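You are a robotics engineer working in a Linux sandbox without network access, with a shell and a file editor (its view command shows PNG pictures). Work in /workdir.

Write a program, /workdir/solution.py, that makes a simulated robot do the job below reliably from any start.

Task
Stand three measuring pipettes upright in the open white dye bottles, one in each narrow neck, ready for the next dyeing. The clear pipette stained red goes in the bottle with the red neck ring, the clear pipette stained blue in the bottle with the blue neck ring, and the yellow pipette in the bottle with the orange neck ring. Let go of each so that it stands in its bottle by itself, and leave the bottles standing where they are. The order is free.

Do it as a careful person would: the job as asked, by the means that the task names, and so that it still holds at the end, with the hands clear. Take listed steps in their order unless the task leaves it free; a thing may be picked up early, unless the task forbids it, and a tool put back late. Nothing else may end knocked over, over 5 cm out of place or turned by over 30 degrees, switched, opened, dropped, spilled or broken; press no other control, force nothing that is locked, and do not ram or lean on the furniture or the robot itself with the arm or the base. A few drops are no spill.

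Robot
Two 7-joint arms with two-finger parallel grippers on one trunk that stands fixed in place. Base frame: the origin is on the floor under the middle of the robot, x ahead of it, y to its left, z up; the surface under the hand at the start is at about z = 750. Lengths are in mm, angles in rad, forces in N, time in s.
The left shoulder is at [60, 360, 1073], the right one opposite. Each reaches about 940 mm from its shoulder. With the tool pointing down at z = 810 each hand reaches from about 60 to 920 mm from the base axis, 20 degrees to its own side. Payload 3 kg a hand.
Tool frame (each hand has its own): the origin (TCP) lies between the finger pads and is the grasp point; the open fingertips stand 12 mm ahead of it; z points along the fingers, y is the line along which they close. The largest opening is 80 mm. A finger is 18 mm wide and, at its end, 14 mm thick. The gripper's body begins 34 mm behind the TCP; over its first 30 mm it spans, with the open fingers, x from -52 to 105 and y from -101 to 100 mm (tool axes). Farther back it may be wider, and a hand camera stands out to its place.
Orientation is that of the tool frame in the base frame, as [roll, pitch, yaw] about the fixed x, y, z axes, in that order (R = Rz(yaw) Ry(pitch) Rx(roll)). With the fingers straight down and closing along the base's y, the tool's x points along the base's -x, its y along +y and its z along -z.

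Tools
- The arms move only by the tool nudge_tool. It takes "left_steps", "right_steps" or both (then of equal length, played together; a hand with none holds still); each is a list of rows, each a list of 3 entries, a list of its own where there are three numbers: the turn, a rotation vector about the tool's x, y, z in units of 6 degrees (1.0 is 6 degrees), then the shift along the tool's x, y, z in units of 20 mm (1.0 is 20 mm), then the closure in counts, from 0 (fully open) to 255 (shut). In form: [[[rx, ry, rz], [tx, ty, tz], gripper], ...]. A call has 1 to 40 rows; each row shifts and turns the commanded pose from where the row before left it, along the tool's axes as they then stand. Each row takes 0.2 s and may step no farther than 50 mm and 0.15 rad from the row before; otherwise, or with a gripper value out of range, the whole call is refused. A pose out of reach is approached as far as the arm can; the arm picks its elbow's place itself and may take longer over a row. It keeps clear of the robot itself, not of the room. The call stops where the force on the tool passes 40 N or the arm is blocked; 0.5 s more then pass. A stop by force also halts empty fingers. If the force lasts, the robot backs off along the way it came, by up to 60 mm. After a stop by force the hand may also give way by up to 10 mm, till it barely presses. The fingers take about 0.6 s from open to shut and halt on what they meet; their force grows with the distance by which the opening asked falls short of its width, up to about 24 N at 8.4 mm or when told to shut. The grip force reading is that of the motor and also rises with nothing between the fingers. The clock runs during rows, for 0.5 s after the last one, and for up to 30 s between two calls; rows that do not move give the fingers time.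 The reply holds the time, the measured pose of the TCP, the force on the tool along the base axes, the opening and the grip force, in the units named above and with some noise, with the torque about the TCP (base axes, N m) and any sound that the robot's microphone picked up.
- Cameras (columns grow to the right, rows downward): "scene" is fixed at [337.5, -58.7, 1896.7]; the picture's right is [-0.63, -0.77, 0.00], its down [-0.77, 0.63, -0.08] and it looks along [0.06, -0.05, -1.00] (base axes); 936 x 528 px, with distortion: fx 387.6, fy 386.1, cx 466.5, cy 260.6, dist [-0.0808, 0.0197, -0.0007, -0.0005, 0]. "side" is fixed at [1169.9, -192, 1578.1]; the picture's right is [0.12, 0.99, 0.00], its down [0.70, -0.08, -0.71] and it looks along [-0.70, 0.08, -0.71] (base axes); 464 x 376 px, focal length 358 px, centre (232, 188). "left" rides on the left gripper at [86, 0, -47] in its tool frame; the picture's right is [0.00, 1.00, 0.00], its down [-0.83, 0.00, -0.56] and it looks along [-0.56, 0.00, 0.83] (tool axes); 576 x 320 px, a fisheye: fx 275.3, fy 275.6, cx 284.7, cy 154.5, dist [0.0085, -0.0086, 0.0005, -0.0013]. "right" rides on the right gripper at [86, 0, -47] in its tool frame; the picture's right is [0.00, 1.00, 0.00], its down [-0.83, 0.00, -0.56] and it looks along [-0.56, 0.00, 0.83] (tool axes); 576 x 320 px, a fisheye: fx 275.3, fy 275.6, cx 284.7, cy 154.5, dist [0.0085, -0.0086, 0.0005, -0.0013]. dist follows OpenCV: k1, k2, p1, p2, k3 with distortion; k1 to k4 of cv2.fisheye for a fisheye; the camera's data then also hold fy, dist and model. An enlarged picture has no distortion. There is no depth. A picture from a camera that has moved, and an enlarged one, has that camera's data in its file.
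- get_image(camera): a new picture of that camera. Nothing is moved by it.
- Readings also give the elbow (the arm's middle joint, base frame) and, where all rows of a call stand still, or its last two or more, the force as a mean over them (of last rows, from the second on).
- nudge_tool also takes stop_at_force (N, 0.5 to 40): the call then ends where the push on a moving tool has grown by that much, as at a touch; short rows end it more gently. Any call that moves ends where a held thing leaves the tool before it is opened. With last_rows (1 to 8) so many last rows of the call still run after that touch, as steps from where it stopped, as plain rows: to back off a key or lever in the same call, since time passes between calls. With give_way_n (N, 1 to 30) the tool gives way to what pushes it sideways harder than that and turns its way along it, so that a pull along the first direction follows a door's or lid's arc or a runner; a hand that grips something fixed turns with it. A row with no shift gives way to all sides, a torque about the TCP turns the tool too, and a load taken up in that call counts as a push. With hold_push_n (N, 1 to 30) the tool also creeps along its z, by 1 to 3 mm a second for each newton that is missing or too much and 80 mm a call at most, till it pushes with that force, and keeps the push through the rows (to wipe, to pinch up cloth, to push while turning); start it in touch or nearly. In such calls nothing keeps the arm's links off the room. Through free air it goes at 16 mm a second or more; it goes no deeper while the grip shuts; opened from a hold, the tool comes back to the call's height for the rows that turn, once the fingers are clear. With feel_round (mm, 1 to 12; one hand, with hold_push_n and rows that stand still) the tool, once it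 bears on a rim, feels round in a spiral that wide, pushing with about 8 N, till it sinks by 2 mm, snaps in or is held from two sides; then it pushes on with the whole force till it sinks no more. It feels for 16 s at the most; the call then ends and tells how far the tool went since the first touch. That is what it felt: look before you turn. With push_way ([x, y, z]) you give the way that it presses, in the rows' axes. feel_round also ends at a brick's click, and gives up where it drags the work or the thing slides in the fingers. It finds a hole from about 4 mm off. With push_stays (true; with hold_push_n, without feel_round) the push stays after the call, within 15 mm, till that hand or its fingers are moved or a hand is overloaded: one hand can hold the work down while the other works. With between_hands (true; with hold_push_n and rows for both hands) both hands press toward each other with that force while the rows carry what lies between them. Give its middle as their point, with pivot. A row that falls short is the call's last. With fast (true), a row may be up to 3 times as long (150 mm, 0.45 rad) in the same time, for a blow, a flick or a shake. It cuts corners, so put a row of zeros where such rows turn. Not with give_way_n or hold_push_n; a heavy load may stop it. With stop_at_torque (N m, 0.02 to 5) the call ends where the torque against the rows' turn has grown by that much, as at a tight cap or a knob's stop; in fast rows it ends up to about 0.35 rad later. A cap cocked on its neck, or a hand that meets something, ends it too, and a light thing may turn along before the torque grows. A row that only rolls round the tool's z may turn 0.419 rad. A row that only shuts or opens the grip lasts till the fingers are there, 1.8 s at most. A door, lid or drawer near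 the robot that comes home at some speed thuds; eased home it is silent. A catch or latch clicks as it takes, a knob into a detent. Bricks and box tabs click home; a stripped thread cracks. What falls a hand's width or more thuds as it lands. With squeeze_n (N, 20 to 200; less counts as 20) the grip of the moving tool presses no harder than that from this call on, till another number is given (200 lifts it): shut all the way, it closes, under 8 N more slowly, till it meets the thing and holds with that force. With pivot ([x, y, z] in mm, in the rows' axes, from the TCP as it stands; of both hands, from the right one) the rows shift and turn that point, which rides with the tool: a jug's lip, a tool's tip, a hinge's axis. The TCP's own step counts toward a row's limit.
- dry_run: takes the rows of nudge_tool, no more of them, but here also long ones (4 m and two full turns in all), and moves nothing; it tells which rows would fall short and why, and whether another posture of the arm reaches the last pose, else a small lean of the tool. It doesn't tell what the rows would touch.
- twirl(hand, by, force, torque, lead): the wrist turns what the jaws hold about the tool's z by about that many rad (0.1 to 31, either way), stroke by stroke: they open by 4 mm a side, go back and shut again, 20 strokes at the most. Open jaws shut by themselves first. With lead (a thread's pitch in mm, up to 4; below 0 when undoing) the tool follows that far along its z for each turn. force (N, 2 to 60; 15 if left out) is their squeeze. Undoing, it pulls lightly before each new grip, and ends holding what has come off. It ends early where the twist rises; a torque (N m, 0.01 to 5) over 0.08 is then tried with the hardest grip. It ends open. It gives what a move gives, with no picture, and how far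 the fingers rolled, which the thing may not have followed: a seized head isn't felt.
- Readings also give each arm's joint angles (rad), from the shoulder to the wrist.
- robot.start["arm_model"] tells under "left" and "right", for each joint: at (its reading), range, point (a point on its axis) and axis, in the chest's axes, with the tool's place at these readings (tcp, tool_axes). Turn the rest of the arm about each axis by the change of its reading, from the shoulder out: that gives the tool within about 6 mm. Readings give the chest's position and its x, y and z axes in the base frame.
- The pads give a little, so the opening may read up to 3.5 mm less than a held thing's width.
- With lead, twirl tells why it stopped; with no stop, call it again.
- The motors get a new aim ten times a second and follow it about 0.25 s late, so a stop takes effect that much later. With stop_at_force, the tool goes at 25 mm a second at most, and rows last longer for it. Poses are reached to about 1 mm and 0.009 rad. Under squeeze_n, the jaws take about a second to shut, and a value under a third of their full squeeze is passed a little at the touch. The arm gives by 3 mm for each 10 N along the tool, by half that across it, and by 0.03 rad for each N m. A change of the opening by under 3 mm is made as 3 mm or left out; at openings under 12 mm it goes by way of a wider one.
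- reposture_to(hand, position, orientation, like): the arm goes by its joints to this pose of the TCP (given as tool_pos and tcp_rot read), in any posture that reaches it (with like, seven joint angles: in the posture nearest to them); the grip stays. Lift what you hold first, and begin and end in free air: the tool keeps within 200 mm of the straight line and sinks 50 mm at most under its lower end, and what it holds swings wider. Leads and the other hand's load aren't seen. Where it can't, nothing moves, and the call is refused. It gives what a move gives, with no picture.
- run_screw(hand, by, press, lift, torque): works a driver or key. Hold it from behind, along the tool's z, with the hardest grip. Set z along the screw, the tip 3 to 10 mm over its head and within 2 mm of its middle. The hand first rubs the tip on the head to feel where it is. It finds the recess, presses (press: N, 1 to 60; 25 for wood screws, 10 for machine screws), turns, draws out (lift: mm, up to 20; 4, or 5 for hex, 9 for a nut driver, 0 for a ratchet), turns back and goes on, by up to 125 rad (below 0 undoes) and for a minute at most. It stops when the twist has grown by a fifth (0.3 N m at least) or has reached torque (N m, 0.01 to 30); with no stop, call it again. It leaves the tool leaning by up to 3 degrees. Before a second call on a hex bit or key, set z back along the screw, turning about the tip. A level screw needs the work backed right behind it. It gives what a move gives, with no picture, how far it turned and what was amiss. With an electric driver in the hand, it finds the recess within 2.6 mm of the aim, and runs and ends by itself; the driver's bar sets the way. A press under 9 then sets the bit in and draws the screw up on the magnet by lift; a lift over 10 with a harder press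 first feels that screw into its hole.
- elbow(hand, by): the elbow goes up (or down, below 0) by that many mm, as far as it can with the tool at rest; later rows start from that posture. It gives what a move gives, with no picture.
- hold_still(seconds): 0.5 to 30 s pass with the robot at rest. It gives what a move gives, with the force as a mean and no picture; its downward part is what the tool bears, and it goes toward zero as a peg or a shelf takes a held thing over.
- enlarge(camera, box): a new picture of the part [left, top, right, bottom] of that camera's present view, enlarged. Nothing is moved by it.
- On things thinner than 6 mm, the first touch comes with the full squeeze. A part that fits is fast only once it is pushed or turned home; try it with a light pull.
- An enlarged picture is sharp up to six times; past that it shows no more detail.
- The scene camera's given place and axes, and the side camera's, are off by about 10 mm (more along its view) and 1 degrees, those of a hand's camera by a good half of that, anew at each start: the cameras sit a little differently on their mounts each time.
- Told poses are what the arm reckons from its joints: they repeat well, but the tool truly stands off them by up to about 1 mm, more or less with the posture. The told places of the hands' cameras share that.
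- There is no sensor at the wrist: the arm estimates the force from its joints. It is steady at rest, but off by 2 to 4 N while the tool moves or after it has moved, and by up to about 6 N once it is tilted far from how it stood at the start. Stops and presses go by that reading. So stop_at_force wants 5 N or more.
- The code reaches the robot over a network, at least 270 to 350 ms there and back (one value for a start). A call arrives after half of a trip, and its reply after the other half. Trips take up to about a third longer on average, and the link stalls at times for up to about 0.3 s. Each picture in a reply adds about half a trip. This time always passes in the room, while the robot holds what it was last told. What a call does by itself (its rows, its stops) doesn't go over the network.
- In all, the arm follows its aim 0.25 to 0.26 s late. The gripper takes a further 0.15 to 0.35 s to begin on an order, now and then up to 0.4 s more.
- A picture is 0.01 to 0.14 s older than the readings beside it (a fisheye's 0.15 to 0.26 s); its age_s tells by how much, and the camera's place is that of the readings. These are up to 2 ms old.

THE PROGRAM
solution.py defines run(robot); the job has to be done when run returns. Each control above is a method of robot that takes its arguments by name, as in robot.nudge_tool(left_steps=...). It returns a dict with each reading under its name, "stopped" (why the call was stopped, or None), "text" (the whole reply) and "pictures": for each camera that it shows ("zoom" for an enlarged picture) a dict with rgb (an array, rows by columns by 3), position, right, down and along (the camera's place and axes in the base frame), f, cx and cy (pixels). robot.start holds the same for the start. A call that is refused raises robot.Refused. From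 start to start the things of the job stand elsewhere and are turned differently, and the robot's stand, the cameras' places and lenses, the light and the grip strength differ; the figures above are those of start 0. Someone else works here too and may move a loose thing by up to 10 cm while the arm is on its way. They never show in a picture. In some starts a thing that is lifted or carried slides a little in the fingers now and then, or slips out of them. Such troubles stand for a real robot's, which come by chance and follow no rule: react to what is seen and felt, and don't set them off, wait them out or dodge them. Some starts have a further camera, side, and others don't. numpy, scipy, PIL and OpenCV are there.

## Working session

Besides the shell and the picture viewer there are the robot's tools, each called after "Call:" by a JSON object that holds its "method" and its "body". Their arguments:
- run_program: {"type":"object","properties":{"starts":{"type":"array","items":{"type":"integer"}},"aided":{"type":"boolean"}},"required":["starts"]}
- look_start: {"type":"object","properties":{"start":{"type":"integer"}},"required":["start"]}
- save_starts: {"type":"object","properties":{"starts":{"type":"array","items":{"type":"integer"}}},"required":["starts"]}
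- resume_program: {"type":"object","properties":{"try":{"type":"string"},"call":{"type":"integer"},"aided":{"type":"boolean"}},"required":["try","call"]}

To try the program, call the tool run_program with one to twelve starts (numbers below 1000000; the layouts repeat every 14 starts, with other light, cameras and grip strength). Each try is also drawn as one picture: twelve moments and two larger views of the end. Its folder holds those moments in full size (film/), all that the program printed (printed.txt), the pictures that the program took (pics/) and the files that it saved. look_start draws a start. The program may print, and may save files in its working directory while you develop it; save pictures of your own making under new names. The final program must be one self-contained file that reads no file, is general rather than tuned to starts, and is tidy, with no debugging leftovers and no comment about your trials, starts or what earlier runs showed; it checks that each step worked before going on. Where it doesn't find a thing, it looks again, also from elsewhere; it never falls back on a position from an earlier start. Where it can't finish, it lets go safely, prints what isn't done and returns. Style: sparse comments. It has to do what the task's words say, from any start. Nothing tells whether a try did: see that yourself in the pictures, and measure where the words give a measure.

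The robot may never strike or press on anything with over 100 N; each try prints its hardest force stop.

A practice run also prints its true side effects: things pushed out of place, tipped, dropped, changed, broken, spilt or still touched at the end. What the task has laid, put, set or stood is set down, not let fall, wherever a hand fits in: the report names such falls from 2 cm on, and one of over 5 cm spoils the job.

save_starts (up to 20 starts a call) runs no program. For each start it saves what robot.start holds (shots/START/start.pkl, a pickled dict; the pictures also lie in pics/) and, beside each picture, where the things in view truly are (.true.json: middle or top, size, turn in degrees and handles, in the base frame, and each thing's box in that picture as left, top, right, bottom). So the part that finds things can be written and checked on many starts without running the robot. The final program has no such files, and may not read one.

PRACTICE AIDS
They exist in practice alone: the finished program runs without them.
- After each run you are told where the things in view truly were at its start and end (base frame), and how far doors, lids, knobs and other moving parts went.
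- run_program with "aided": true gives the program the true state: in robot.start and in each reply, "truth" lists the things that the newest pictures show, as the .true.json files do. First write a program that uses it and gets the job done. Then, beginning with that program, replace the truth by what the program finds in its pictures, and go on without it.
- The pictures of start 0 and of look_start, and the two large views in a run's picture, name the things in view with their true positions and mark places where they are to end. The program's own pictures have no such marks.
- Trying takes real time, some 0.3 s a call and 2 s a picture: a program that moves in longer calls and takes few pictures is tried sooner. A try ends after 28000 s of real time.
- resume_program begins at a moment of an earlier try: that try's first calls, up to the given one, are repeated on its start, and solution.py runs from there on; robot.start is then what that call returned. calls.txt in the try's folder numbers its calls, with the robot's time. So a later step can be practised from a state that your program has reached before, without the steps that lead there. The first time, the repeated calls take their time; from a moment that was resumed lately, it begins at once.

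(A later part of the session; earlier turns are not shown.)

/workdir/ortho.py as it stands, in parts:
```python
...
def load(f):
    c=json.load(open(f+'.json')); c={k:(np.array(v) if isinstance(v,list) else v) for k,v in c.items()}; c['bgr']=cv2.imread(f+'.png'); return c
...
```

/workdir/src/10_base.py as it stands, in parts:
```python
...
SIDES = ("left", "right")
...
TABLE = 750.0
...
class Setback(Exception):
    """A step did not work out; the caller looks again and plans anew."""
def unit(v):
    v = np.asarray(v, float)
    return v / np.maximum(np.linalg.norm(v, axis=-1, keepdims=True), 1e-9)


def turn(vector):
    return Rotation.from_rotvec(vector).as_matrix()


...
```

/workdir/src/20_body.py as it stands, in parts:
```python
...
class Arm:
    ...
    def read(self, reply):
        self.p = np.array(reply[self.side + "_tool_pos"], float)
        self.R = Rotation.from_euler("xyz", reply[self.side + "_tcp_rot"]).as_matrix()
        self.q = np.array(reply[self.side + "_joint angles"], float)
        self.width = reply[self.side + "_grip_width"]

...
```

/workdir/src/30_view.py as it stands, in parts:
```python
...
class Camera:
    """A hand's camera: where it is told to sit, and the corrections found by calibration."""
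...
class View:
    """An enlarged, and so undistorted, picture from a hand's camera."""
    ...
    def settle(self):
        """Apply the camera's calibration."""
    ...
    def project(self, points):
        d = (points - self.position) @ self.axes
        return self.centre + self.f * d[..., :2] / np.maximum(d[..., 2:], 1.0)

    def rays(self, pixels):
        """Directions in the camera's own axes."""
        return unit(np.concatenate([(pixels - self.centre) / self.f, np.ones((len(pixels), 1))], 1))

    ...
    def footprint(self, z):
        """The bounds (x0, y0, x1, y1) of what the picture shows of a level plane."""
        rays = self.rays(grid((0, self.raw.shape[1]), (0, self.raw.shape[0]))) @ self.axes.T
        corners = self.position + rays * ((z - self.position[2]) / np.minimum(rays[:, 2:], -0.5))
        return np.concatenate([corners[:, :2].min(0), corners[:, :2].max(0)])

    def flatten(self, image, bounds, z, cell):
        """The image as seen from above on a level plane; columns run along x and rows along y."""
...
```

```bash
cd /workdir && cat mont.py && python3 -c "
import pickle,numpy as np
d=pickle.load(open('runs/009_start5/data.pkl','rb'))
print(d['start'].keys())
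for t in d['truth']: print(t)
print(d['survey'][0][1].keys())
for k,v in d['close'].items(): print(k,len(v))
"; ls runs runs/009_start5 runs/009_start5/pics | head -100
```

```text
import cv2,sys,numpy as np
def mont(files,cols,out,scale=1.0,labels=None):
    ims=[cv2.imread(f) if isinstance(f,str) else f for f in files]
    if scale!=1: ims=[cv2.resize(i,None,fx=scale,fy=scale,interpolation=cv2.INTER_AREA if scale<1 else cv2.INTER_CUBIC) for i in ims]
    h=max(i.shape[0] for i in ims); w=max(i.shape[1] for i in ims)
    rows=(len(ims)+cols-1)//cols
    M=np.zeros((rows*h,cols*w,3),np.uint8)
    for k,i in enumerate(ims):
        r,c=divmod(k,cols); M[r*h:r*h+i.shape[0],c*w:c*w+i.shape[1]]=i
        l=labels[k] if labels else (files[k] if isinstance(files[k],str) else '')
        cv2.putText(M,str(l)[-28:],(c*w+3,r*h+14),0,0.45,(0,255,255),1)
    cv2.imwrite(out,M)
if __name__=='__main__':
    mont(sys.argv[4:],int(sys.argv[1]),sys.argv[2],float(sys.argv[3]))
dict_keys(['stopped', 'text', 't', 'left_tool_pos', 'left_tcp_rot', 'left_ft_force', 'left_torque', 'left_grip_width', 'left_finger_force', 'left_joint angles', 'left_elbow', 'right_tool_pos', 'right_tcp_rot', 'right_ft_force', 'right_torque', 'right_grip_width', 'right_finger_force', 'right_joint angles', 'right_elbow', 'chest position', 'chest axes', 'truth', 'pictures', 'arm_model'])
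{'name': 'red-stained pipette', 'centre': [707.0, -49.0, 801.0], 'size': [148.0, 10.0, 13.0], 'yaw': 154.0, 'tilt': 24, 'foot_top_z': [765.0, 837.0]}
{'name': 'dye bottle', 'centre': [390.0, 50.0, 808.0], 'size': [43.0, 43.0, 116.0], 'yaw': 90.0, 'tilt': 0, 'foot_top_z': [750.0, 866.0]}
{'name': 'blue-stained pipette', 'centre': [822.0, -236.0, 800.0], 'size': [148.0, 10.0, 13.0], 'yaw': 93.0, 'tilt': 0, 'foot_top_z': [794.0, 807.0]}
{'name': 'dye bottle', 'centre': [340.0, -100.0, 808.0], 'size': [43.0, 43.0, 116.0], 'yaw': 90.0, 'tilt': 0, 'foot_top_z': [750.0, 866.0]}
{'name': 'yellow pipette', 'centre': [315.0, 48.0, 755.0], 'size': [148.0, 10.0, 13.0], 'yaw': -92.0, 'tilt': 2, 'foot_top_z': [746.0, 764.0]}
{'name': 'dye bottle', 'centre': [370.0, 170.0, 808.0], 'size': [43.0, 43.0, 116.0], 'yaw': 90.0, 'tilt': 0, 'foot_top_z': [750.0, 866.0]}
{'name': 'orange-flecked dough ball', 'centre': [575.0, -318.0, 774.0], 'size': [52.0, 46.0, 41.0], 'yaw': 90.0, 'tilt': 0, 'foot_top_z': [753.0, 794.0]}
{'name': 'blue-patched dough ball', 'centre': [622.0, -301.0, 775.0], 'size': [54.0, 49.0, 43.0], 'yaw': 90.0, 'tilt': 0, 'foot_top_z': [753.0, 796.0]}
{'name': 'plastic bowl', 'centre': [510.0, -360.0, 780.0], 'size': [119.0, 117.0, 55.0], 'yaw': 90.0, 'tilt': 0, 'foot_top_z': [753.0, 808.0]}
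{'name': 'orange-dotted dough ball', 'centre': [555.0, -230.0, 774.0], 'size': [50.0, 50.0, 42.0], 'yaw': 90.0, 'tilt': 0, 'foot_top_z': [753.0, 795.0]}
{'name': 'dented dough ball', 'centre': [580.0, -429.0, 776.0], 'size': [51.0, 54.0, 45.0], 'yaw': 90.0, 'tilt': 0, 'foot_top_z': [753.0, 798.0]}
{'name': 'split dough ball', 'centre': [621.0, -169.0, 774.0], 'size': [48.0, 50.0, 42.0], 'yaw': 90.0, 'tilt': 0, 'foot_top_z': [753.0, 795.0]}
{'name': 'blue-striped dough ball', 'centre': [726.0, -341.0, 775.0], 'size': [51.0, 51.0, 44.0], 'yaw': 90.0, 'tilt': 0, 'foot_top_z': [753.0, 797.0]}
{'name': 'flat-sided dough ball', 'centre': [596.0, -485.0, 773.0], 'size': [45.0, 50.0, 40.0], 'yaw': 90.0, 'tilt': 0, 'foot_top_z': [753.0, 793.0]}
{'name': 'plastic bowl', 'centre': [485.0, 250.0, 777.0], 'size': [116.0, 114.0, 55.0], 'yaw': 90.0, 'tilt': 0, 'foot_top_z': [750.0, 805.0]}
{'name': 'plain dough ball', 'centre': [655.0, -482.0, 775.0], 'size': [52.0, 48.0, 44.0], 'yaw': 90.0, 'tilt': 0, 'foot_top_z': [753.0, 797.0]}
{'name': 'spray bottle trigger', 'centre': [372.0, 582.0, 975.0], 'handles': [[378.0, 578.0, 970.0]], 'moves': 'turns', 'axis': [0.5, 0.87, 0.0], 'pivot': [368.0, 584.0, 998.0], 'now': -0.0, 'shut_open': [0.0, 20.0]}
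{'name': 'lid', 'centre': [320.0, 450.0, 861.0], 'size': [31.0, 31.0, 17.0], 'yaw': 84.0, 'tilt': 0, 'foot_top_z': [852.0, 869.0]}
{'name': 'scrap of dried leaf', 'centre': [358.0, -268.0, 752.0], 'size': [19.0, 27.0, 4.0], 'yaw': 90.0, 'tilt': 0, 'foot_top_z': [750.0, 754.0]}
{'name': 'dark dried chickpea', 'centre': [363.0, -352.0, 753.0], 'size': [7.0, 7.0, 6.0], 'yaw': 90.0, 'tilt': 0, 'foot_top_z': [750.0, 756.0]}
{'name': 'dark dried chickpea', 'centre': [351.0, -371.0, 754.0], 'size': [10.0, 9.0, 9.0], 'yaw': 90.0, 'tilt': 0, 'foot_top_z': [750.0, 759.0]}
{'name': 'red-stained pipette bulb', 'centre': [661.0, -31.0, 823.0], 'handles': [[660.0, -34.0, 823.0]], 'moves': 'slides', 'axis': [0.43, 0.9, -0.04], 'now': -0.0, 'shut_open': [0.0, 6.0]}
{'name': 'yellow pipette bulb', 'centre': [317.0, -6.0, 757.0], 'handles': [[321.0, -6.0, 757.0]], 'moves': 'slides', 'axis': [-1.0, 0.04, 0.0], 'now': -0.0, 'shut_open': [0.0, 6.0]}
{'name': 'dried chickpea', 'centre': [662.0, -135.0, 757.0], 'size': [8.0, 8.0, 7.0], 'yaw': 90.0, 'tilt': 0, 'foot_top_z': [753.0, 760.0]}
{'name': 'orange and pink dough ball', 'centre': [721.0, -131.0, 775.0], 'size': [49.0, 50.0, 43.0], 'yaw': 90.0, 'tilt': 0, 'foot_top_z': [753.0, 796.0]}
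{'name': 'wet dough lump', 'centre': [696.0, 31.0, 763.0], 'corners': [[673.0, 40.0, 764.0], [682.0, 9.0, 763.0], [725.0, 30.0, 764.0], [714.0, 46.0, 763.0]], 'top_z': 775.0}
{'name': 'plastic bowl', 'centre': [740.0, -54.0, 780.0], 'size': [121.0, 119.0, 55.0], 'yaw': 90.0, 'tilt': 0, 'foot_top_z': [753.0, 808.0]}
{'name': 'red-striped dough ball', 'centre': [815.0, -72.0, 774.0], 'size': [46.0, 47.0, 41.0], 'yaw': 90.0, 'tilt': 0, 'foot_top_z': [753.0, 794.0]}
{'name': 'orange-streaked dough ball', 'centre': [838.0, -9.0, 775.0], 'size': [49.0, 46.0, 43.0], 'yaw': 90.0, 'tilt': 0, 'foot_top_z': [753.0, 796.0]}
{'name': 'blue-stained pipette bulb', 'centre': [815.0, -182.0, 800.0], 'handles': [[811.0, -182.0, 800.0]], 'moves': 'slides', 'axis': [1.0, 0.05, 0.0], 'now': -0.0, 'shut_open': [0.0, 6.0]}
{'name': 'speckled dough ball', 'centre': [769.0, -286.0, 775.0], 'size': [52.0, 52.0, 45.0], 'yaw': 90.0, 'tilt': 0, 'foot_top_z': [753.0, 798.0]}
{'name': 'blue-capped dough ball', 'centre': [778.0, -336.0, 773.0], 'size': [47.0, 47.0, 41.0], 'yaw': 90.0, 'tilt': 0, 'foot_top_z': [753.0, 794.0]}
{'name': 'all-blue dough ball', 'centre': [774.0, -233.0, 775.0], 'size': [52.0, 50.0, 45.0], 'yaw': 90.0, 'tilt': 0, 'foot_top_z': [753.0, 798.0]}
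{'name': 'black play tray', 'centre': [773.0, -270.0, 773.0], 'size': [752.0, 750.0, 46.0], 'yaw': 90.0, 'tilt': 0, 'foot_top_z': [750.0, 795.0]}
{'name': 'dried chickpea', 'centre': [611.0, -338.0, 756.0], 'size': [8.0, 8.0, 7.0], 'yaw': 90.0, 'tilt': 0, 'foot_top_z': [753.0, 760.0]}
{'name': 'purple-spotted dough ball', 'centre': [825.0, -221.0, 775.0], 'size': [51.0, 54.0, 44.0], 'yaw': 90.0, 'tilt': 0, 'foot_top_z': [753.0, 796.0]}
{'name': 'lid', 'centre': [360.0, 340.0, 758.0], 'size': [31.0, 31.0, 17.0], 'yaw': 90.0, 'tilt': 0, 'foot_top_z': [750.0, 767.0]}
{'name': 'plastic bowl', 'centre': [475.0, 405.0, 777.0], 'size': [116.0, 114.0, 55.0], 'yaw': 90.0, 'tilt': 0, 'foot_top_z': [750.0, 805.0]}
{'name': 'lid', 'centre': [300.0, 310.0, 758.0], 'size': [31.0, 31.0, 17.0], 'yaw': 90.0, 'tilt': 0, 'foot_top_z': [750.0, 767.0]}
{'name': 'green pipette', 'centre': [587.0, 268.0, 755.0], 'size': [148.0, 10.0, 13.0], 'yaw': 101.0, 'tilt': 2, 'foot_top_z': [746.0, 764.0]}
{'name': 'green pipette bulb', 'centre': [573.0, 320.0, 757.0], 'handles': [[569.0, 319.0, 757.0]], 'moves': 'slides', 'axis': [0.98, 0.19, 0.0], 'now': -0.0, 'shut_open': [0.0, 6.0]}
{'name': 'dye bottle', 'centre': [320.0, 450.0, 808.0], 'size': [43.0, 43.0, 116.0], 'yaw': 84.0, 'tilt': 0, 'foot_top_z': [750.0, 866.0]}
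{'name': 'lid', 'centre': [300.0, 370.0, 758.0], 'size': [31.0, 31.0, 17.0], 'yaw': 90.0, 'tilt': 0, 'foot_top_z': [750.0, 767.0]}
{'name': 'dye brush', 'centre': [732.0, 295.0, 756.0], 'size': [206.0, 36.0, 11.0], 'yaw': -95.0, 'tilt': 0, 'foot_top_z': [750.0, 761.0], 'handles': [[735.0, 333.0, 755.0]]}
{'name': 'dried dough tile', 'centre': [860.0, 280.0, 754.0], 'size': [111.0, 112.0, 9.0], 'yaw': 84.0, 'tilt': 0, 'foot_top_z': [750.0, 759.0]}
{'name': 'tongs', 'centre': [600.0, 510.0, 765.0], 'size': [269.0, 45.0, 30.0], 'yaw': 94.0, 'tilt': 0, 'foot_top_z': [750.0, 780.0], 'handles': [[617.0, 479.0, 765.0]]}
{'name': 'dried chickpea', 'centre': [802.0, -31.0, 756.0], 'size': [7.0, 8.0, 7.0], 'yaw': 90.0, 'tilt': 0, 'foot_top_z': [753.0, 760.0]}
{'name': 'teal-spotted dough ball', 'centre': [820.0, -307.0, 775.0], 'size': [52.0, 51.0, 43.0], 'yaw': 90.0, 'tilt': 0, 'foot_top_z': [753.0, 796.0]}
{'name': 'plain dough ball', 'centre': [872.0, -297.0, 776.0], 'size': [51.0, 49.0, 45.0], 'yaw': 90.0, 'tilt': 0, 'foot_top_z': [753.0, 798.0]}
{'name': 'flat-topped dough ball', 'centre': [818.0, -363.0, 774.0], 'size': [47.0, 52.0, 42.0], 'yaw': 90.0, 'tilt': 0, 'foot_top_z': [753.0, 795.0]}
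{'name': 'cracked dough ball', 'centre': [926.0, -306.0, 775.0], 'size': [48.0, 50.0, 45.0], 'yaw': 90.0, 'tilt': 0, 'foot_top_z': [753.0, 798.0]}
{'name': 'red-blotched dough ball', 'centre': [880.0, -183.0, 774.0], 'size': [48.0, 46.0, 43.0], 'yaw': 90.0, 'tilt': 0, 'foot_top_z': [753.0, 796.0]}
{'name': 'red-edged dough ball', 'centre': [907.0, -140.0, 774.0], 'size': [46.0, 45.0, 42.0], 'yaw': 90.0, 'tilt': 0, 'foot_top_z': [753.0, 795.0]}
{'name': 'blue-crossed dough ball', 'centre': [911.0, -220.0, 776.0], 'size': [52.0, 50.0, 46.0], 'yaw': 90.0, 'tilt': 0, 'foot_top_z': [753.0, 799.0]}
{'name': 'plain dough ball', 'centre': [943.0, -169.0, 775.0], 'size': [48.0, 45.0, 44.0], 'yaw': 90.0, 'tilt': 0, 'foot_top_z': [753.0, 797.0]}
dict_keys(['position', 'right', 'down', 'along', 'f', 'cx', 'cy', 'age_s', 'rgb'])
yellow pipette 5
red-stained pipette 5
blue-stained pipette 5
runs:
002_start0
003_start0
004_start0
005_start0
005_start14
006_start0
006_start14
007_start0
007_start14
008_start10
009_start12
009_start2
009_start5
009_start6
009_start9

runs/009_start5:
calls.txt
data.pkl
film
film.png
pics
printed.txt
solution.py

runs/009_start5/pics:
000_left.json
000_left.png
000_right.json
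000_right.png
000_scene.json
000_scene.png
000_side.json
000_side.png
003_zoom.json
003_zoom.png
006_zoom.json
006_zoom.png
008_zoom.json
008_zoom.png
011_zoom.json
011_zoom.png
013_zoom.json
013_zoom.png
017_zoom.json
017_zoom.png
019_zoom.json
019_zoom.png
022_zoom.json
022_zoom.png
024_zoom.json
024_zoom.png
027_zoom.json
027_zoom.png
031_zoom.json
031_zoom.png
033_zoom.json
033_zoom.png
036_zoom.json
036_zoom.png
038_zoom.json
038_zoom.png
041_zoom.json
041_zoom.png
045_zoom.json
045_zoom.png
047_zoom.json
047_zoom.png
050_zoom.json
050_zoom.png
052_zoom.json
052_zoom.png
055_zoom.json
055_zoom.png
057_zoom.json
057_zoom.png
059_zoom.json
059_zoom.png
062_zoom.json
062_zoom.png
064_zoom.json
064_zoom.png
067_zoom.json
067_zoom.png
```

```bash
cd /workdir && cat > dv.py <<'EOF'
import pickle, glob, sys, numpy as np, cv2
src=''.join(open(f).read() for f in sorted(glob.glob('/workdir/src/*.py')))
open('/workdir/lib.py','w').write(src)
from lib import *
import lib
RUNS=['runs/008_start10']+['runs/009_start%d'%s for s in (5,2,6,12,9)]
def load(run):
    d=pickle.load(open('/workdir/'+run+'/data.pkl','rb'))
    arms={s:Arm(d['start'],s) for s in SIDES}
    cams={s:Camera(d['start']['pictures'][s],arms[s]) for s in SIDES}
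    mk=lambda t:View(t[1],cams[t[0]],t[2],t[3])
    return d,cams,[mk(t) for t in d['survey']],{k:[mk(t) for t in v] for k,v in d['close'].items()}
def sheet(ims,cols,out,scale=1):
    h=max(i.shape[0] for i in ims); w=max(i.shape[1] for i in ims)
    rows=(len(ims)+cols-1)//cols
    S=np.zeros((rows*h,cols*w,3),np.uint8)
    for k,i in enumerate(ims):
        i=np.clip(i,0,255).astype(np.uint8)
        if i.ndim==2: i=np.dstack([i]*3)
        S[k//cols*h:k//cols*h+i.shape[0],k%cols*w:k%cols*w+i.shape[1]]=i
    if scale!=1: S=cv2.resize(S,None,fx=scale,fy=scale,interpolation=cv2.INTER_AREA if scale<1 else cv2.INTER_LINEAR)
    cv2.imwrite(out,S[...,::-1])
EOF
python3 -c "
from dv import *
d,c,sv,cl=load(RUNS[1])
sheet([v.raw for v in sv],4,'v/a.png',0.8)
"
```

```text
(no output)
```

View /workdir/v/a.png

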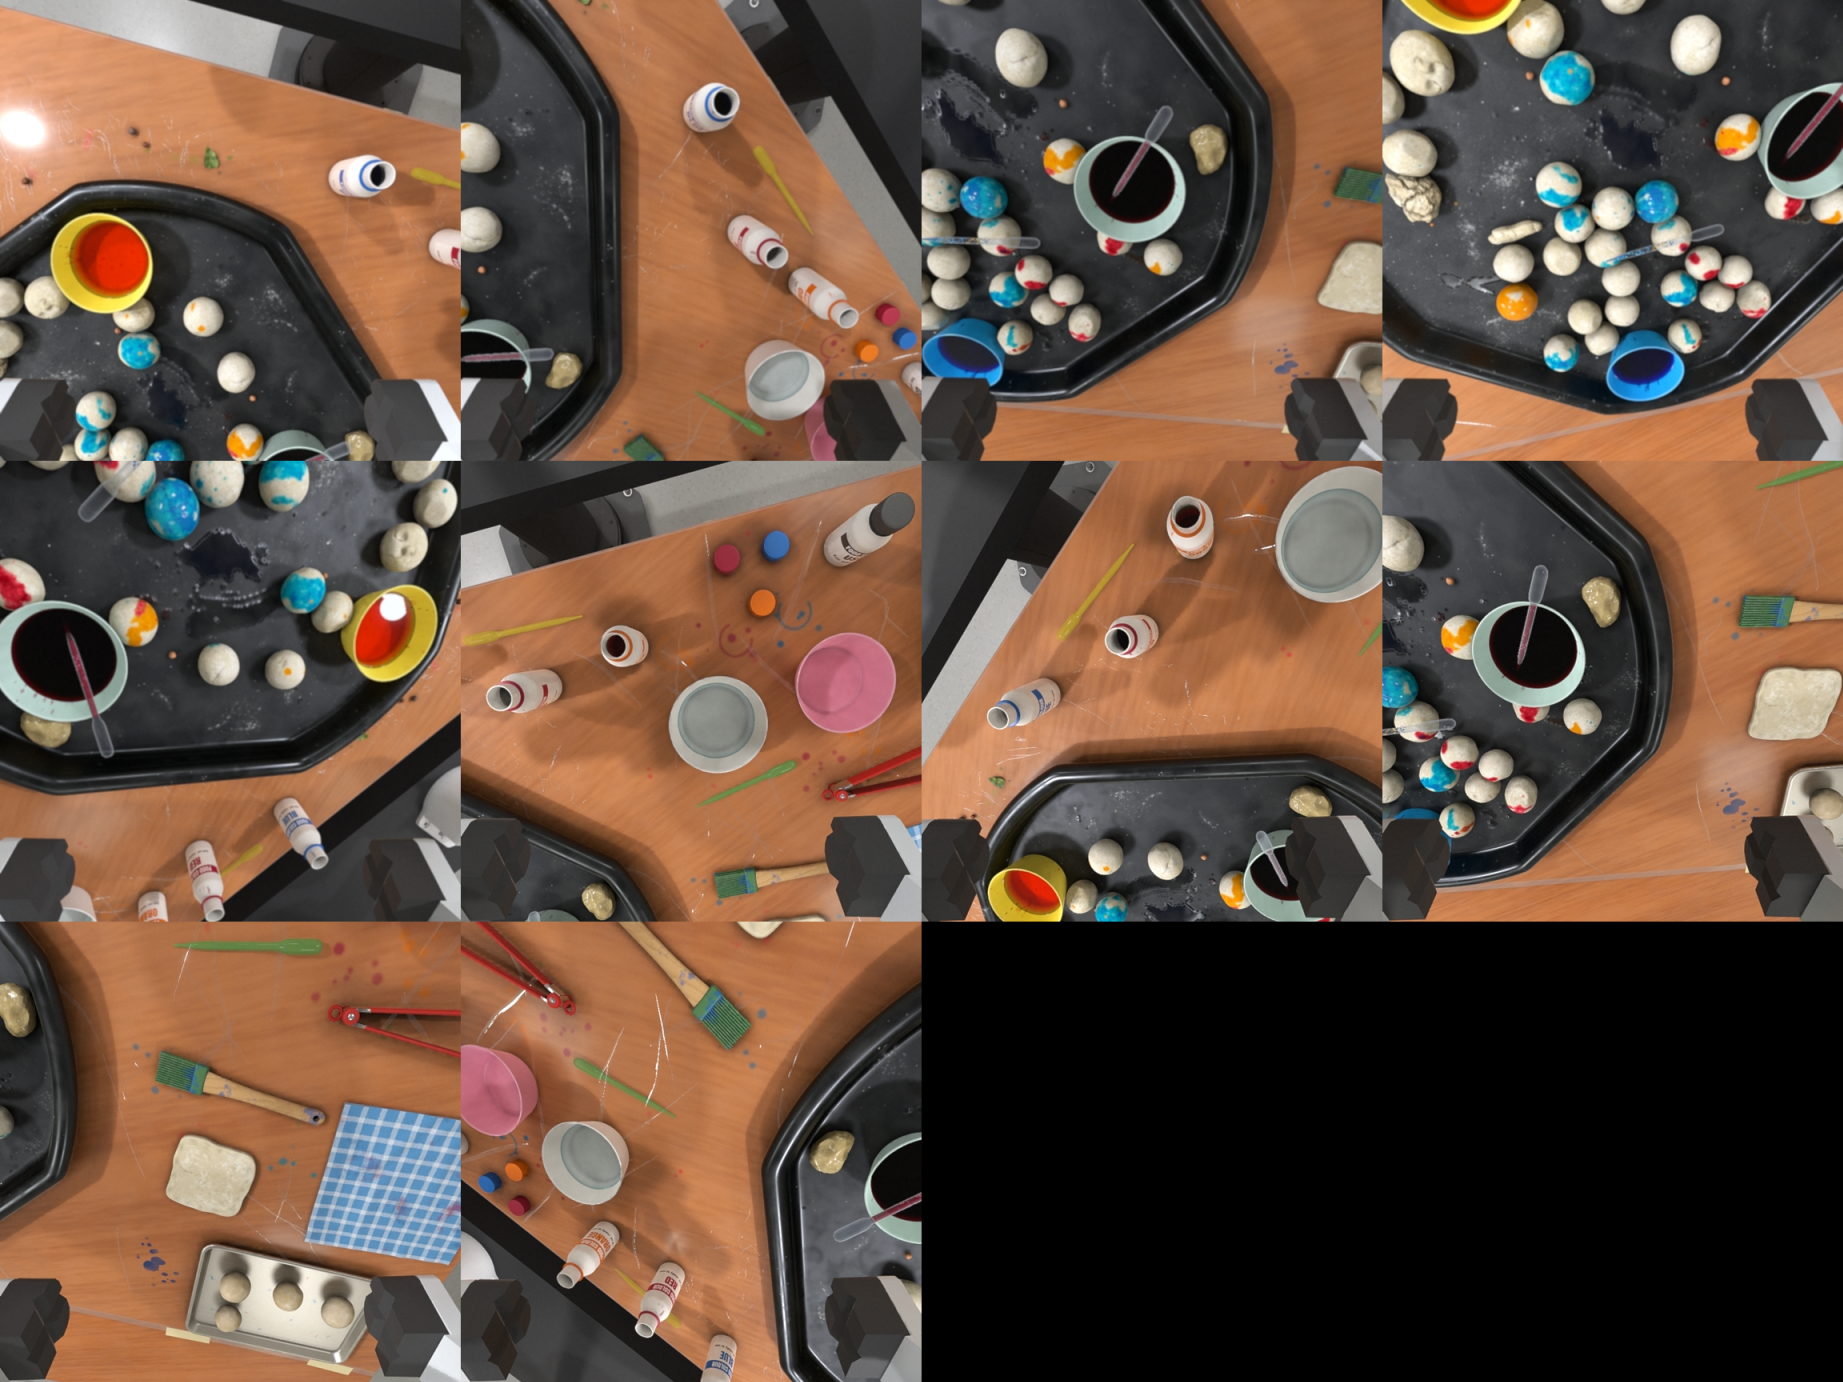

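```bash
cd /workdir && cat > src/35_calib.py <<'EOF'


# ---------------------------------------------------------------- calibration

def landmarks(view):
    """Rays to the picture's distinct spots, and how these look from above."""
    level, cell = TABLE + 15, 0.8
    bounds = view.footprint(level)
    grey = cv2.cvtColor(np.sqrt(view.raw / np.float32(255)), cv2.COLOR_RGB2GRAY)
    flat = (255 * view.flatten(grey, bounds, level, cell)).astype(np.uint8)
    mask = cv2.erode(view.flatten(view.seen, bounds, level, cell), np.ones((15, 15), np.uint8))
    spots = cv2.SIFT_create(1500, contrastThreshold=0.008).detect(flat, mask)
    upright = {spot.pt: cv2.KeyPoint(*spot.pt, spot.size, 0) for spot in spots if spot.size < 12}
    spots, looks = cv2.SIFT_create().compute(flat, list(upright.values()))
    if looks is None:
        return np.zeros((0, 3)), np.zeros((0, 128), np.float32)
    points = np.array([(*(bounds[:2] + cell * (np.array(spot.pt) - 0.25)), level) for spot in spots])
    return view.rays(view.project(points)), unit(np.sqrt(looks)).astype(np.float32)


def meet(a, ray_a, b, ray_b):
    """Where two rays pass closest, and by how much they miss."""
    normal = np.cross(ray_a, ray_b)
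    size = np.maximum((normal ** 2).sum(-1), 1e-9)
    along = (np.cross(b - a, ray_b) * normal).sum(-1) / size
    miss = ((b - a) * normal).sum(-1) / np.sqrt(size)
    return a + along[..., None] * ray_a + 0.5 * miss[..., None] * unit(normal), miss


def calibrate(views):
    """Fit how the cameras truly sit, so that rays to the same spot meet; gives the spots."""
    cameras = list(dict.fromkeys(view.camera for view in views))
    marks = [landmarks(view) for view in views]
    owner = np.array([cameras.index(view.camera) for view in views])
    told, told_axes = np.array([view.told for view in views]), np.array([view.told_axes for view in views])
    spread = np.tile([5.0] * 3 + [0.008] * 3, len(cameras))
    error = np.concatenate([camera.error for camera in cameras])

    def poses(error):
        error = error.reshape(-1, 6)[owner]
        return told + np.einsum("nij,nj->ni", told_axes, error[:, :3]), told_axes @ turn(error[:, 3:])

    def crossings(error, pairs):
        position, axes = poses(error)
        ends = [(position[i], np.einsum("nij,nj->ni", axes[i], rays)) for i, rays in pairs]
        return meet(*ends[0], *ends[1])

    for gate, scale in ((22.0, 2.0), (3.0, 0.5)):
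        position, axes = poses(error)
        found = []
        for i, j in itertools.combinations(range(len(views)), 2):
            if min(len(marks[i][0]), len(marks[j][0])) < 2 or np.linalg.norm(told[i] - told[j]) < 50:
                continue
            likeness = marks[i][1] @ marks[j][1].T
            a, b = np.nonzero(likeness > 0.86)
            point, miss = meet(position[i], marks[i][0][a] @ axes[i].T, position[j], marks[j][0][b] @ axes[j].T)
            keep = (np.abs(miss) < gate) & (np.abs(point[:, 2] - TABLE - 40) < 60 + 2 * gate)
            fit = np.zeros_like(likeness)
            fit[a[keep], b[keep]] = likeness[a[keep], b[keep]]
            a, b = np.nonzero((fit > 0) & (fit == fit.max(0)) & (fit == fit.max(1, keepdims=True)))
            found.append(np.column_stack([np.full(len(a), i), marks[i][0][a], np.full(len(a), j), marks[j][0][b]]))
        found = np.vstack(found)
        if len(found) < 60:
            raise Setback("the pictures have too little in common to calibrate the cameras")
        pairs = [(found[:, k].astype(int), found[:, k + 1:k + 4]) for k in (0, 4)]
        misses = lambda x: np.concatenate([crossings(x * spread, pairs)[1] / scale, 0.5 * x])
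        error = optimize.least_squares(misses, error / spread, loss="cauchy").x * spread
    for camera, own in zip(cameras, error.reshape(-1, 6)):
        camera.error = own
    for view in views:
        view.settle()
    points, miss = crossings(error, pairs)
    return points[np.abs(miss) < 1.0]
EOF
cat > t_cal.py <<'EOF'
from dv import *
import time
np.set_printoptions(precision=2,suppress=True,linewidth=160)
for run in RUNS:
    d,c,sv,cl=load(run)
    t=time.time(); pts=calibrate(sv); t=time.time()-t
    e={s:c[s].error.copy() for s in SIDES}
    z=pts[:,2]; on=z[(abs(z-750)<6)&(pts[:,1]>d['truth'][1]['centre'][1]+50)]
    print(run,len(pts),'%.1fs'%t,'table',np.percentile(on,[25,50,75]))
    pts=calibrate(sv+sum(cl.values(),[]))
    z=pts[:,2]; on=z[(abs(z-750)<6)&(pts[:,1]>d['truth'][1]['centre'][1]+50)]
    print('   all',len(pts),np.percentile(on,[25,50,75]))
    for s in SIDES: print('  ',s,e[s][:3],np.degrees(e[s][3:]),'|',c[s].error[:3],np.degrees(c[s].error[3:]))
EOF
python3 t_cal.py
```

```text
runs/008_start10 2245 4.5s table [748.74 749.27 751.88]
   all 9729 [748.09 749.08 750.35]
   left [0.4 1.3 2.9] [-0.09 -0.24  0.3 ] | [-2.95  1.09  4.01] [-0.05  0.17  0.37]
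   right [  2.21   2.31 -11.35] [-0.7  -0.08 -0.13] | [  2.25   2.08 -10.05] [-0.64 -0.12 -0.09]
runs/009_start5 2473 3.8s table [749.23 750.06 750.66]
   all 14154 [749.18 750.08 751.1 ]
   left [4.14 7.38 4.86] [0.52 0.12 0.44] | [4.22 8.42 4.4 ] [0.59 0.12 0.43]
   right [3.63 0.01 2.44] [ 0.1   0.12 -0.15] | [ 2.77 -0.16  2.67] [ 0.07  0.18 -0.12]
runs/009_start2 2820 3.5s table [749.66 750.64 751.7 ]
   all 12764 [749.43 750.61 752.04]
   left [-0.97 -2.96  4.63] [-0.34 -0.04 -0.51] | [-1.5  -3.39  4.25] [-0.38  0.02 -0.51]
   right [-2.64 -1.7   3.49] [-0.03  0.33 -0.55] | [-3.16 -1.94  3.51] [-0.06  0.4  -0.55]
runs/009_start6 2392 3.5s table [750.26 750.81 751.92]
   all 10286 [749.15 749.95 750.94]
   left [0.7  0.5  5.96] [ 0.08  0.27 -0.12] | [0.4  0.27 6.45] [ 0.11  0.33 -0.13]
   right [ 1.02 -4.94 -1.65] [-0.13  0.29  0.28] | [ 1.02 -3.73 -1.59] [0.05 0.26 0.29]
runs/009_start12 2505 3.1s table [752.99 754.27 754.94]
   all 10282 [748.77 750.02 751.32]
   left [-3.6 -2.8 -6.6] [-0.49 -0.33 -0.1 ] | [-4.21 -4.71 -3.85] [-0.43 -0.25 -0.04]
   right [2.46 5.95 4.97] [-0.68 -0.05 -0.09] | [1.92 3.07 8.63] [-0.73 -0.06 -0.09]
runs/009_start9 2932 3.0s table [749.9  750.64 751.59]
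   all 16902 [748.52 749.85 751.03]
   left [2.23 2.08 7.46] [-0.36  0.24 -0.17] | [2.19 1.08 8.02] [-0.47  0.27 -0.17]
   right [ 0.49 -1.84 -5.6 ] [-0.02  0.22 -0.41] | [ 1.46 -1.03 -5.44] [ 0.1   0.08 -0.47]
```

```bash
cd /workdir && cat > t_cal2.py <<'EOF'
from dv import *
import time
np.set_printoptions(precision=2,suppress=True,linewidth=200)
for run in RUNS[4:5]+RUNS[:1]:
    d,c,sv,cl=load(run)
    views=sv+sum(cl.values(),[])
    calibrate(views)
    marks=[landmarks(v) for v in views]
    print([len(m[0]) for m in marks])
    for i in range(10):
        row=[]
        for j in range(10):
            if i==j: row.append('     -      '); continue
            L=marks[i][1]@marks[j][1].T
            a,b=np.nonzero(L>0.9)
            p,m=meet(views[i].position,marks[i][0][a]@views[i].axes.T,views[j].position,marks[j][0][b]@views[j].axes.T)
            k=(abs(m)<3)&(abs(p[:,2]-790)<60)
            row.append('%3d %4.1f %3.1f'%(k.sum(),np.median(m[k]),1.48*np.median(abs(m[k]-np.median(m[k])))) if k.sum()>8 else '            ')
        print('|'.join(row))
    for v in sv: print(v.position, v.axes[:,2], v.f)
EOF
python3 t_cal2.py
```

```text
[959, 986, 1056, 1056, 1012, 1000, 1004, 1069, 898, 1039, 399, 447, 451, 496, 599, 1147, 1120, 972, 1105, 1068, 1102, 1114, 1075]
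     -      |153 -0.4 0.3| 74 -0.4 0.3|113  1.5 0.2|172  0.1 0.2| 11 -1.6 0.5|122 -0.4 0.4| 49 -0.1 0.3|            | 43  0.6 0.5
153 -0.4 0.3|     -      | 50 -0.1 0.3|  9  0.8 0.1| 91  0.1 0.1|110 -0.6 1.7|284  0.3 1.3|116  0.3 0.9| 17  0.4 1.5|193  0.5 1.7
 74 -0.4 0.3| 50 -0.1 0.3|     -      | 86 -0.6 0.3|146 -0.1 0.5| 10 -1.4 0.1| 59 -0.1 0.4|570  0.1 0.4| 20  0.6 0.5| 83  1.0 1.0
113  1.5 0.2|  9  0.8 0.1| 86 -0.6 0.3|     -      | 64 -1.2 0.6|            | 13 -0.1 0.0| 47 -0.4 0.5|            |            
172  0.1 0.2| 91  0.1 0.1|146 -0.1 0.5| 64 -1.2 0.6|     -      |            | 82 -0.1 0.2| 82 -0.2 0.3|            | 36 -1.0 0.3
 11 -1.6 0.5|110 -0.6 1.7| 10 -1.4 0.1|            |            |     -      | 69 -0.6 1.4| 28 -0.4 0.9| 71 -0.5 0.9| 52  1.3 0.8
122 -0.4 0.4|284  0.3 1.3| 59 -0.1 0.4| 13 -0.1 0.0| 82 -0.1 0.2| 69 -0.6 1.4|     -      | 70  0.0 0.3| 71  0.6 0.6| 56  1.4 0.5
 49 -0.1 0.3|116  0.3 0.9|570  0.1 0.4| 47 -0.4 0.5| 82 -0.2 0.3| 28 -0.4 0.9| 70  0.0 0.3|     -      | 51  0.6 0.5|155  0.4 1.7
            | 17  0.4 1.5| 20  0.6 0.5|            |            | 71 -0.5 0.9| 71  0.6 0.6| 51  0.6 0.5|     -      | 35  2.1 1.0
 43  0.6 0.5|193  0.5 1.7| 83  1.0 1.0|            | 36 -1.0 0.3| 52  1.3 0.8| 56  1.4 0.5|155  0.4 1.7| 35  2.1 1.0|     -      
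[ 386.23 -227.04 1200.34] [ 0.2   0.03 -0.98] 439.4
[ 432.34 -127.68 1187.68] [ 0.08  0.34 -0.94] 439.4
[ 601.66  -29.32 1163.18] [ 0.52  0.01 -0.85] 439.4
[ 601.31 -290.65 1162.6 ] [ 0.52 -0.03 -0.85] 439.4
[ 778.38 -168.13 1162.94] [-0.5   0.08 -0.86] 439.4
[ 375.76  227.83 1211.02] [ 0.19 -0.04 -0.98] 439.4
[ 423.44  135.4  1198.17] [ 0.07 -0.34 -0.94] 439.4
[ 587.65   26.63 1169.07] [ 0.52 -0.01 -0.85] 439.4
[ 589.35  283.56 1170.08] [ 0.52  0.02 -0.85] 439.4
[ 788.33  177.46 1170.66] [-0.5  -0.07 -0.86] 439.4
[969, 1010, 1078, 1001, 1039, 1029, 967, 1090, 906, 1090, 440, 529, 629, 588, 623, 1074, 1048, 1043, 1045, 1105, 1051, 1047]
     -      |222 -0.1 0.9| 61 -0.1 0.4|102  0.8 0.3|110  0.3 0.4|            |127 -0.8 0.3| 38 -0.5 0.4|            | 23 -0.2 0.2
222 -0.1 0.9|     -      | 54  0.0 0.4| 26  0.8 0.1| 58  0.3 0.3| 62  0.1 1.5|222 -1.4 1.1|105 -0.6 0.6|            |100 -0.2 1.1
 61 -0.1 0.4| 54  0.0 0.4|     -      |107  0.3 0.3|104  0.1 0.4|            | 52 -0.3 0.2|496 -0.0 0.7| 16 -0.8 2.0| 52 -0.4 2.0
102  0.8 0.3| 26  0.8 0.1|107  0.3 0.3|     -      | 95 -0.1 0.4|            | 35  0.0 0.1| 54 -0.2 0.3|            | 19 -0.2 0.1
110  0.3 0.4| 58  0.3 0.3|104  0.1 0.4| 95 -0.1 0.4|     -      |            | 80 -0.2 0.3| 73 -0.2 0.5|            | 32 -0.5 0.4
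            | 62  0.1 1.5|            |            |            |     -      | 43  0.7 0.9|            | 13  0.1 1.3|101  0.5 1.3
127 -0.8 0.3|222 -1.4 1.1| 52 -0.3 0.2| 35  0.0 0.1| 80 -0.2 0.3| 43  0.7 0.9|     -      | 65 -0.0 0.3| 29 -0.0 0.4| 52  0.1 0.3
 38 -0.5 0.4|105 -0.6 0.6|496 -0.0 0.7| 54 -0.2 0.3| 73 -0.2 0.5|            | 65 -0.0 0.3|     -      | 67 -0.2 0.9|115  0.3 1.0
            |            | 16 -0.8 2.0|            |            | 13  0.1 1.3| 29 -0.0 0.4| 67 -0.2 0.9|     -      | 23 -0.1 0.6
 23 -0.2 0.2|100 -0.2 1.1| 52 -0.4 2.0| 19 -0.2 0.1| 32 -0.5 0.4|101  0.5 1.3| 52  0.1 0.3|115  0.3 1.0| 23 -0.1 0.6|     -      
[ 382.11 -227.7  1218.3 ] [ 0.2  -0.   -0.98] 441.3
[ 429.06 -134.36 1205.6 ] [ 0.08  0.34 -0.94] 439.4
[ 590.69  -28.83 1178.63] [ 0.53  0.01 -0.85] 439.4
[ 591.27 -289.21 1178.84] [ 0.52 -0.03 -0.85] 441.3
[ 787.33 -171.93 1178.14] [-0.5   0.08 -0.86] 439.4
[ 381.8   227.59 1204.02] [ 0.19 -0.03 -0.98] 439.4
[ 428.84  130.71 1192.64] [ 0.07 -0.33 -0.94] 441.3
[ 596.38   26.96 1165.59] [ 0.52 -0.01 -0.86] 439.4
[ 598.38  286.8  1166.65] [ 0.51  0.03 -0.86] 441.3
[ 780.89  171.11 1166.76] [-0.49 -0.07 -0.87] 439.4
```

```bash
cd /workdir && python3 -c "
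from dv import *
d,c,sv,cl=load(RUNS[4])
ims=[]
for k in cl: ims+=[v.raw for v in cl[k]]+[np.zeros((576,576,3))]*(5-len(cl[k]))
sheet(ims,5,'v/a.png',0.66)
"
```

```text
(no output)
```

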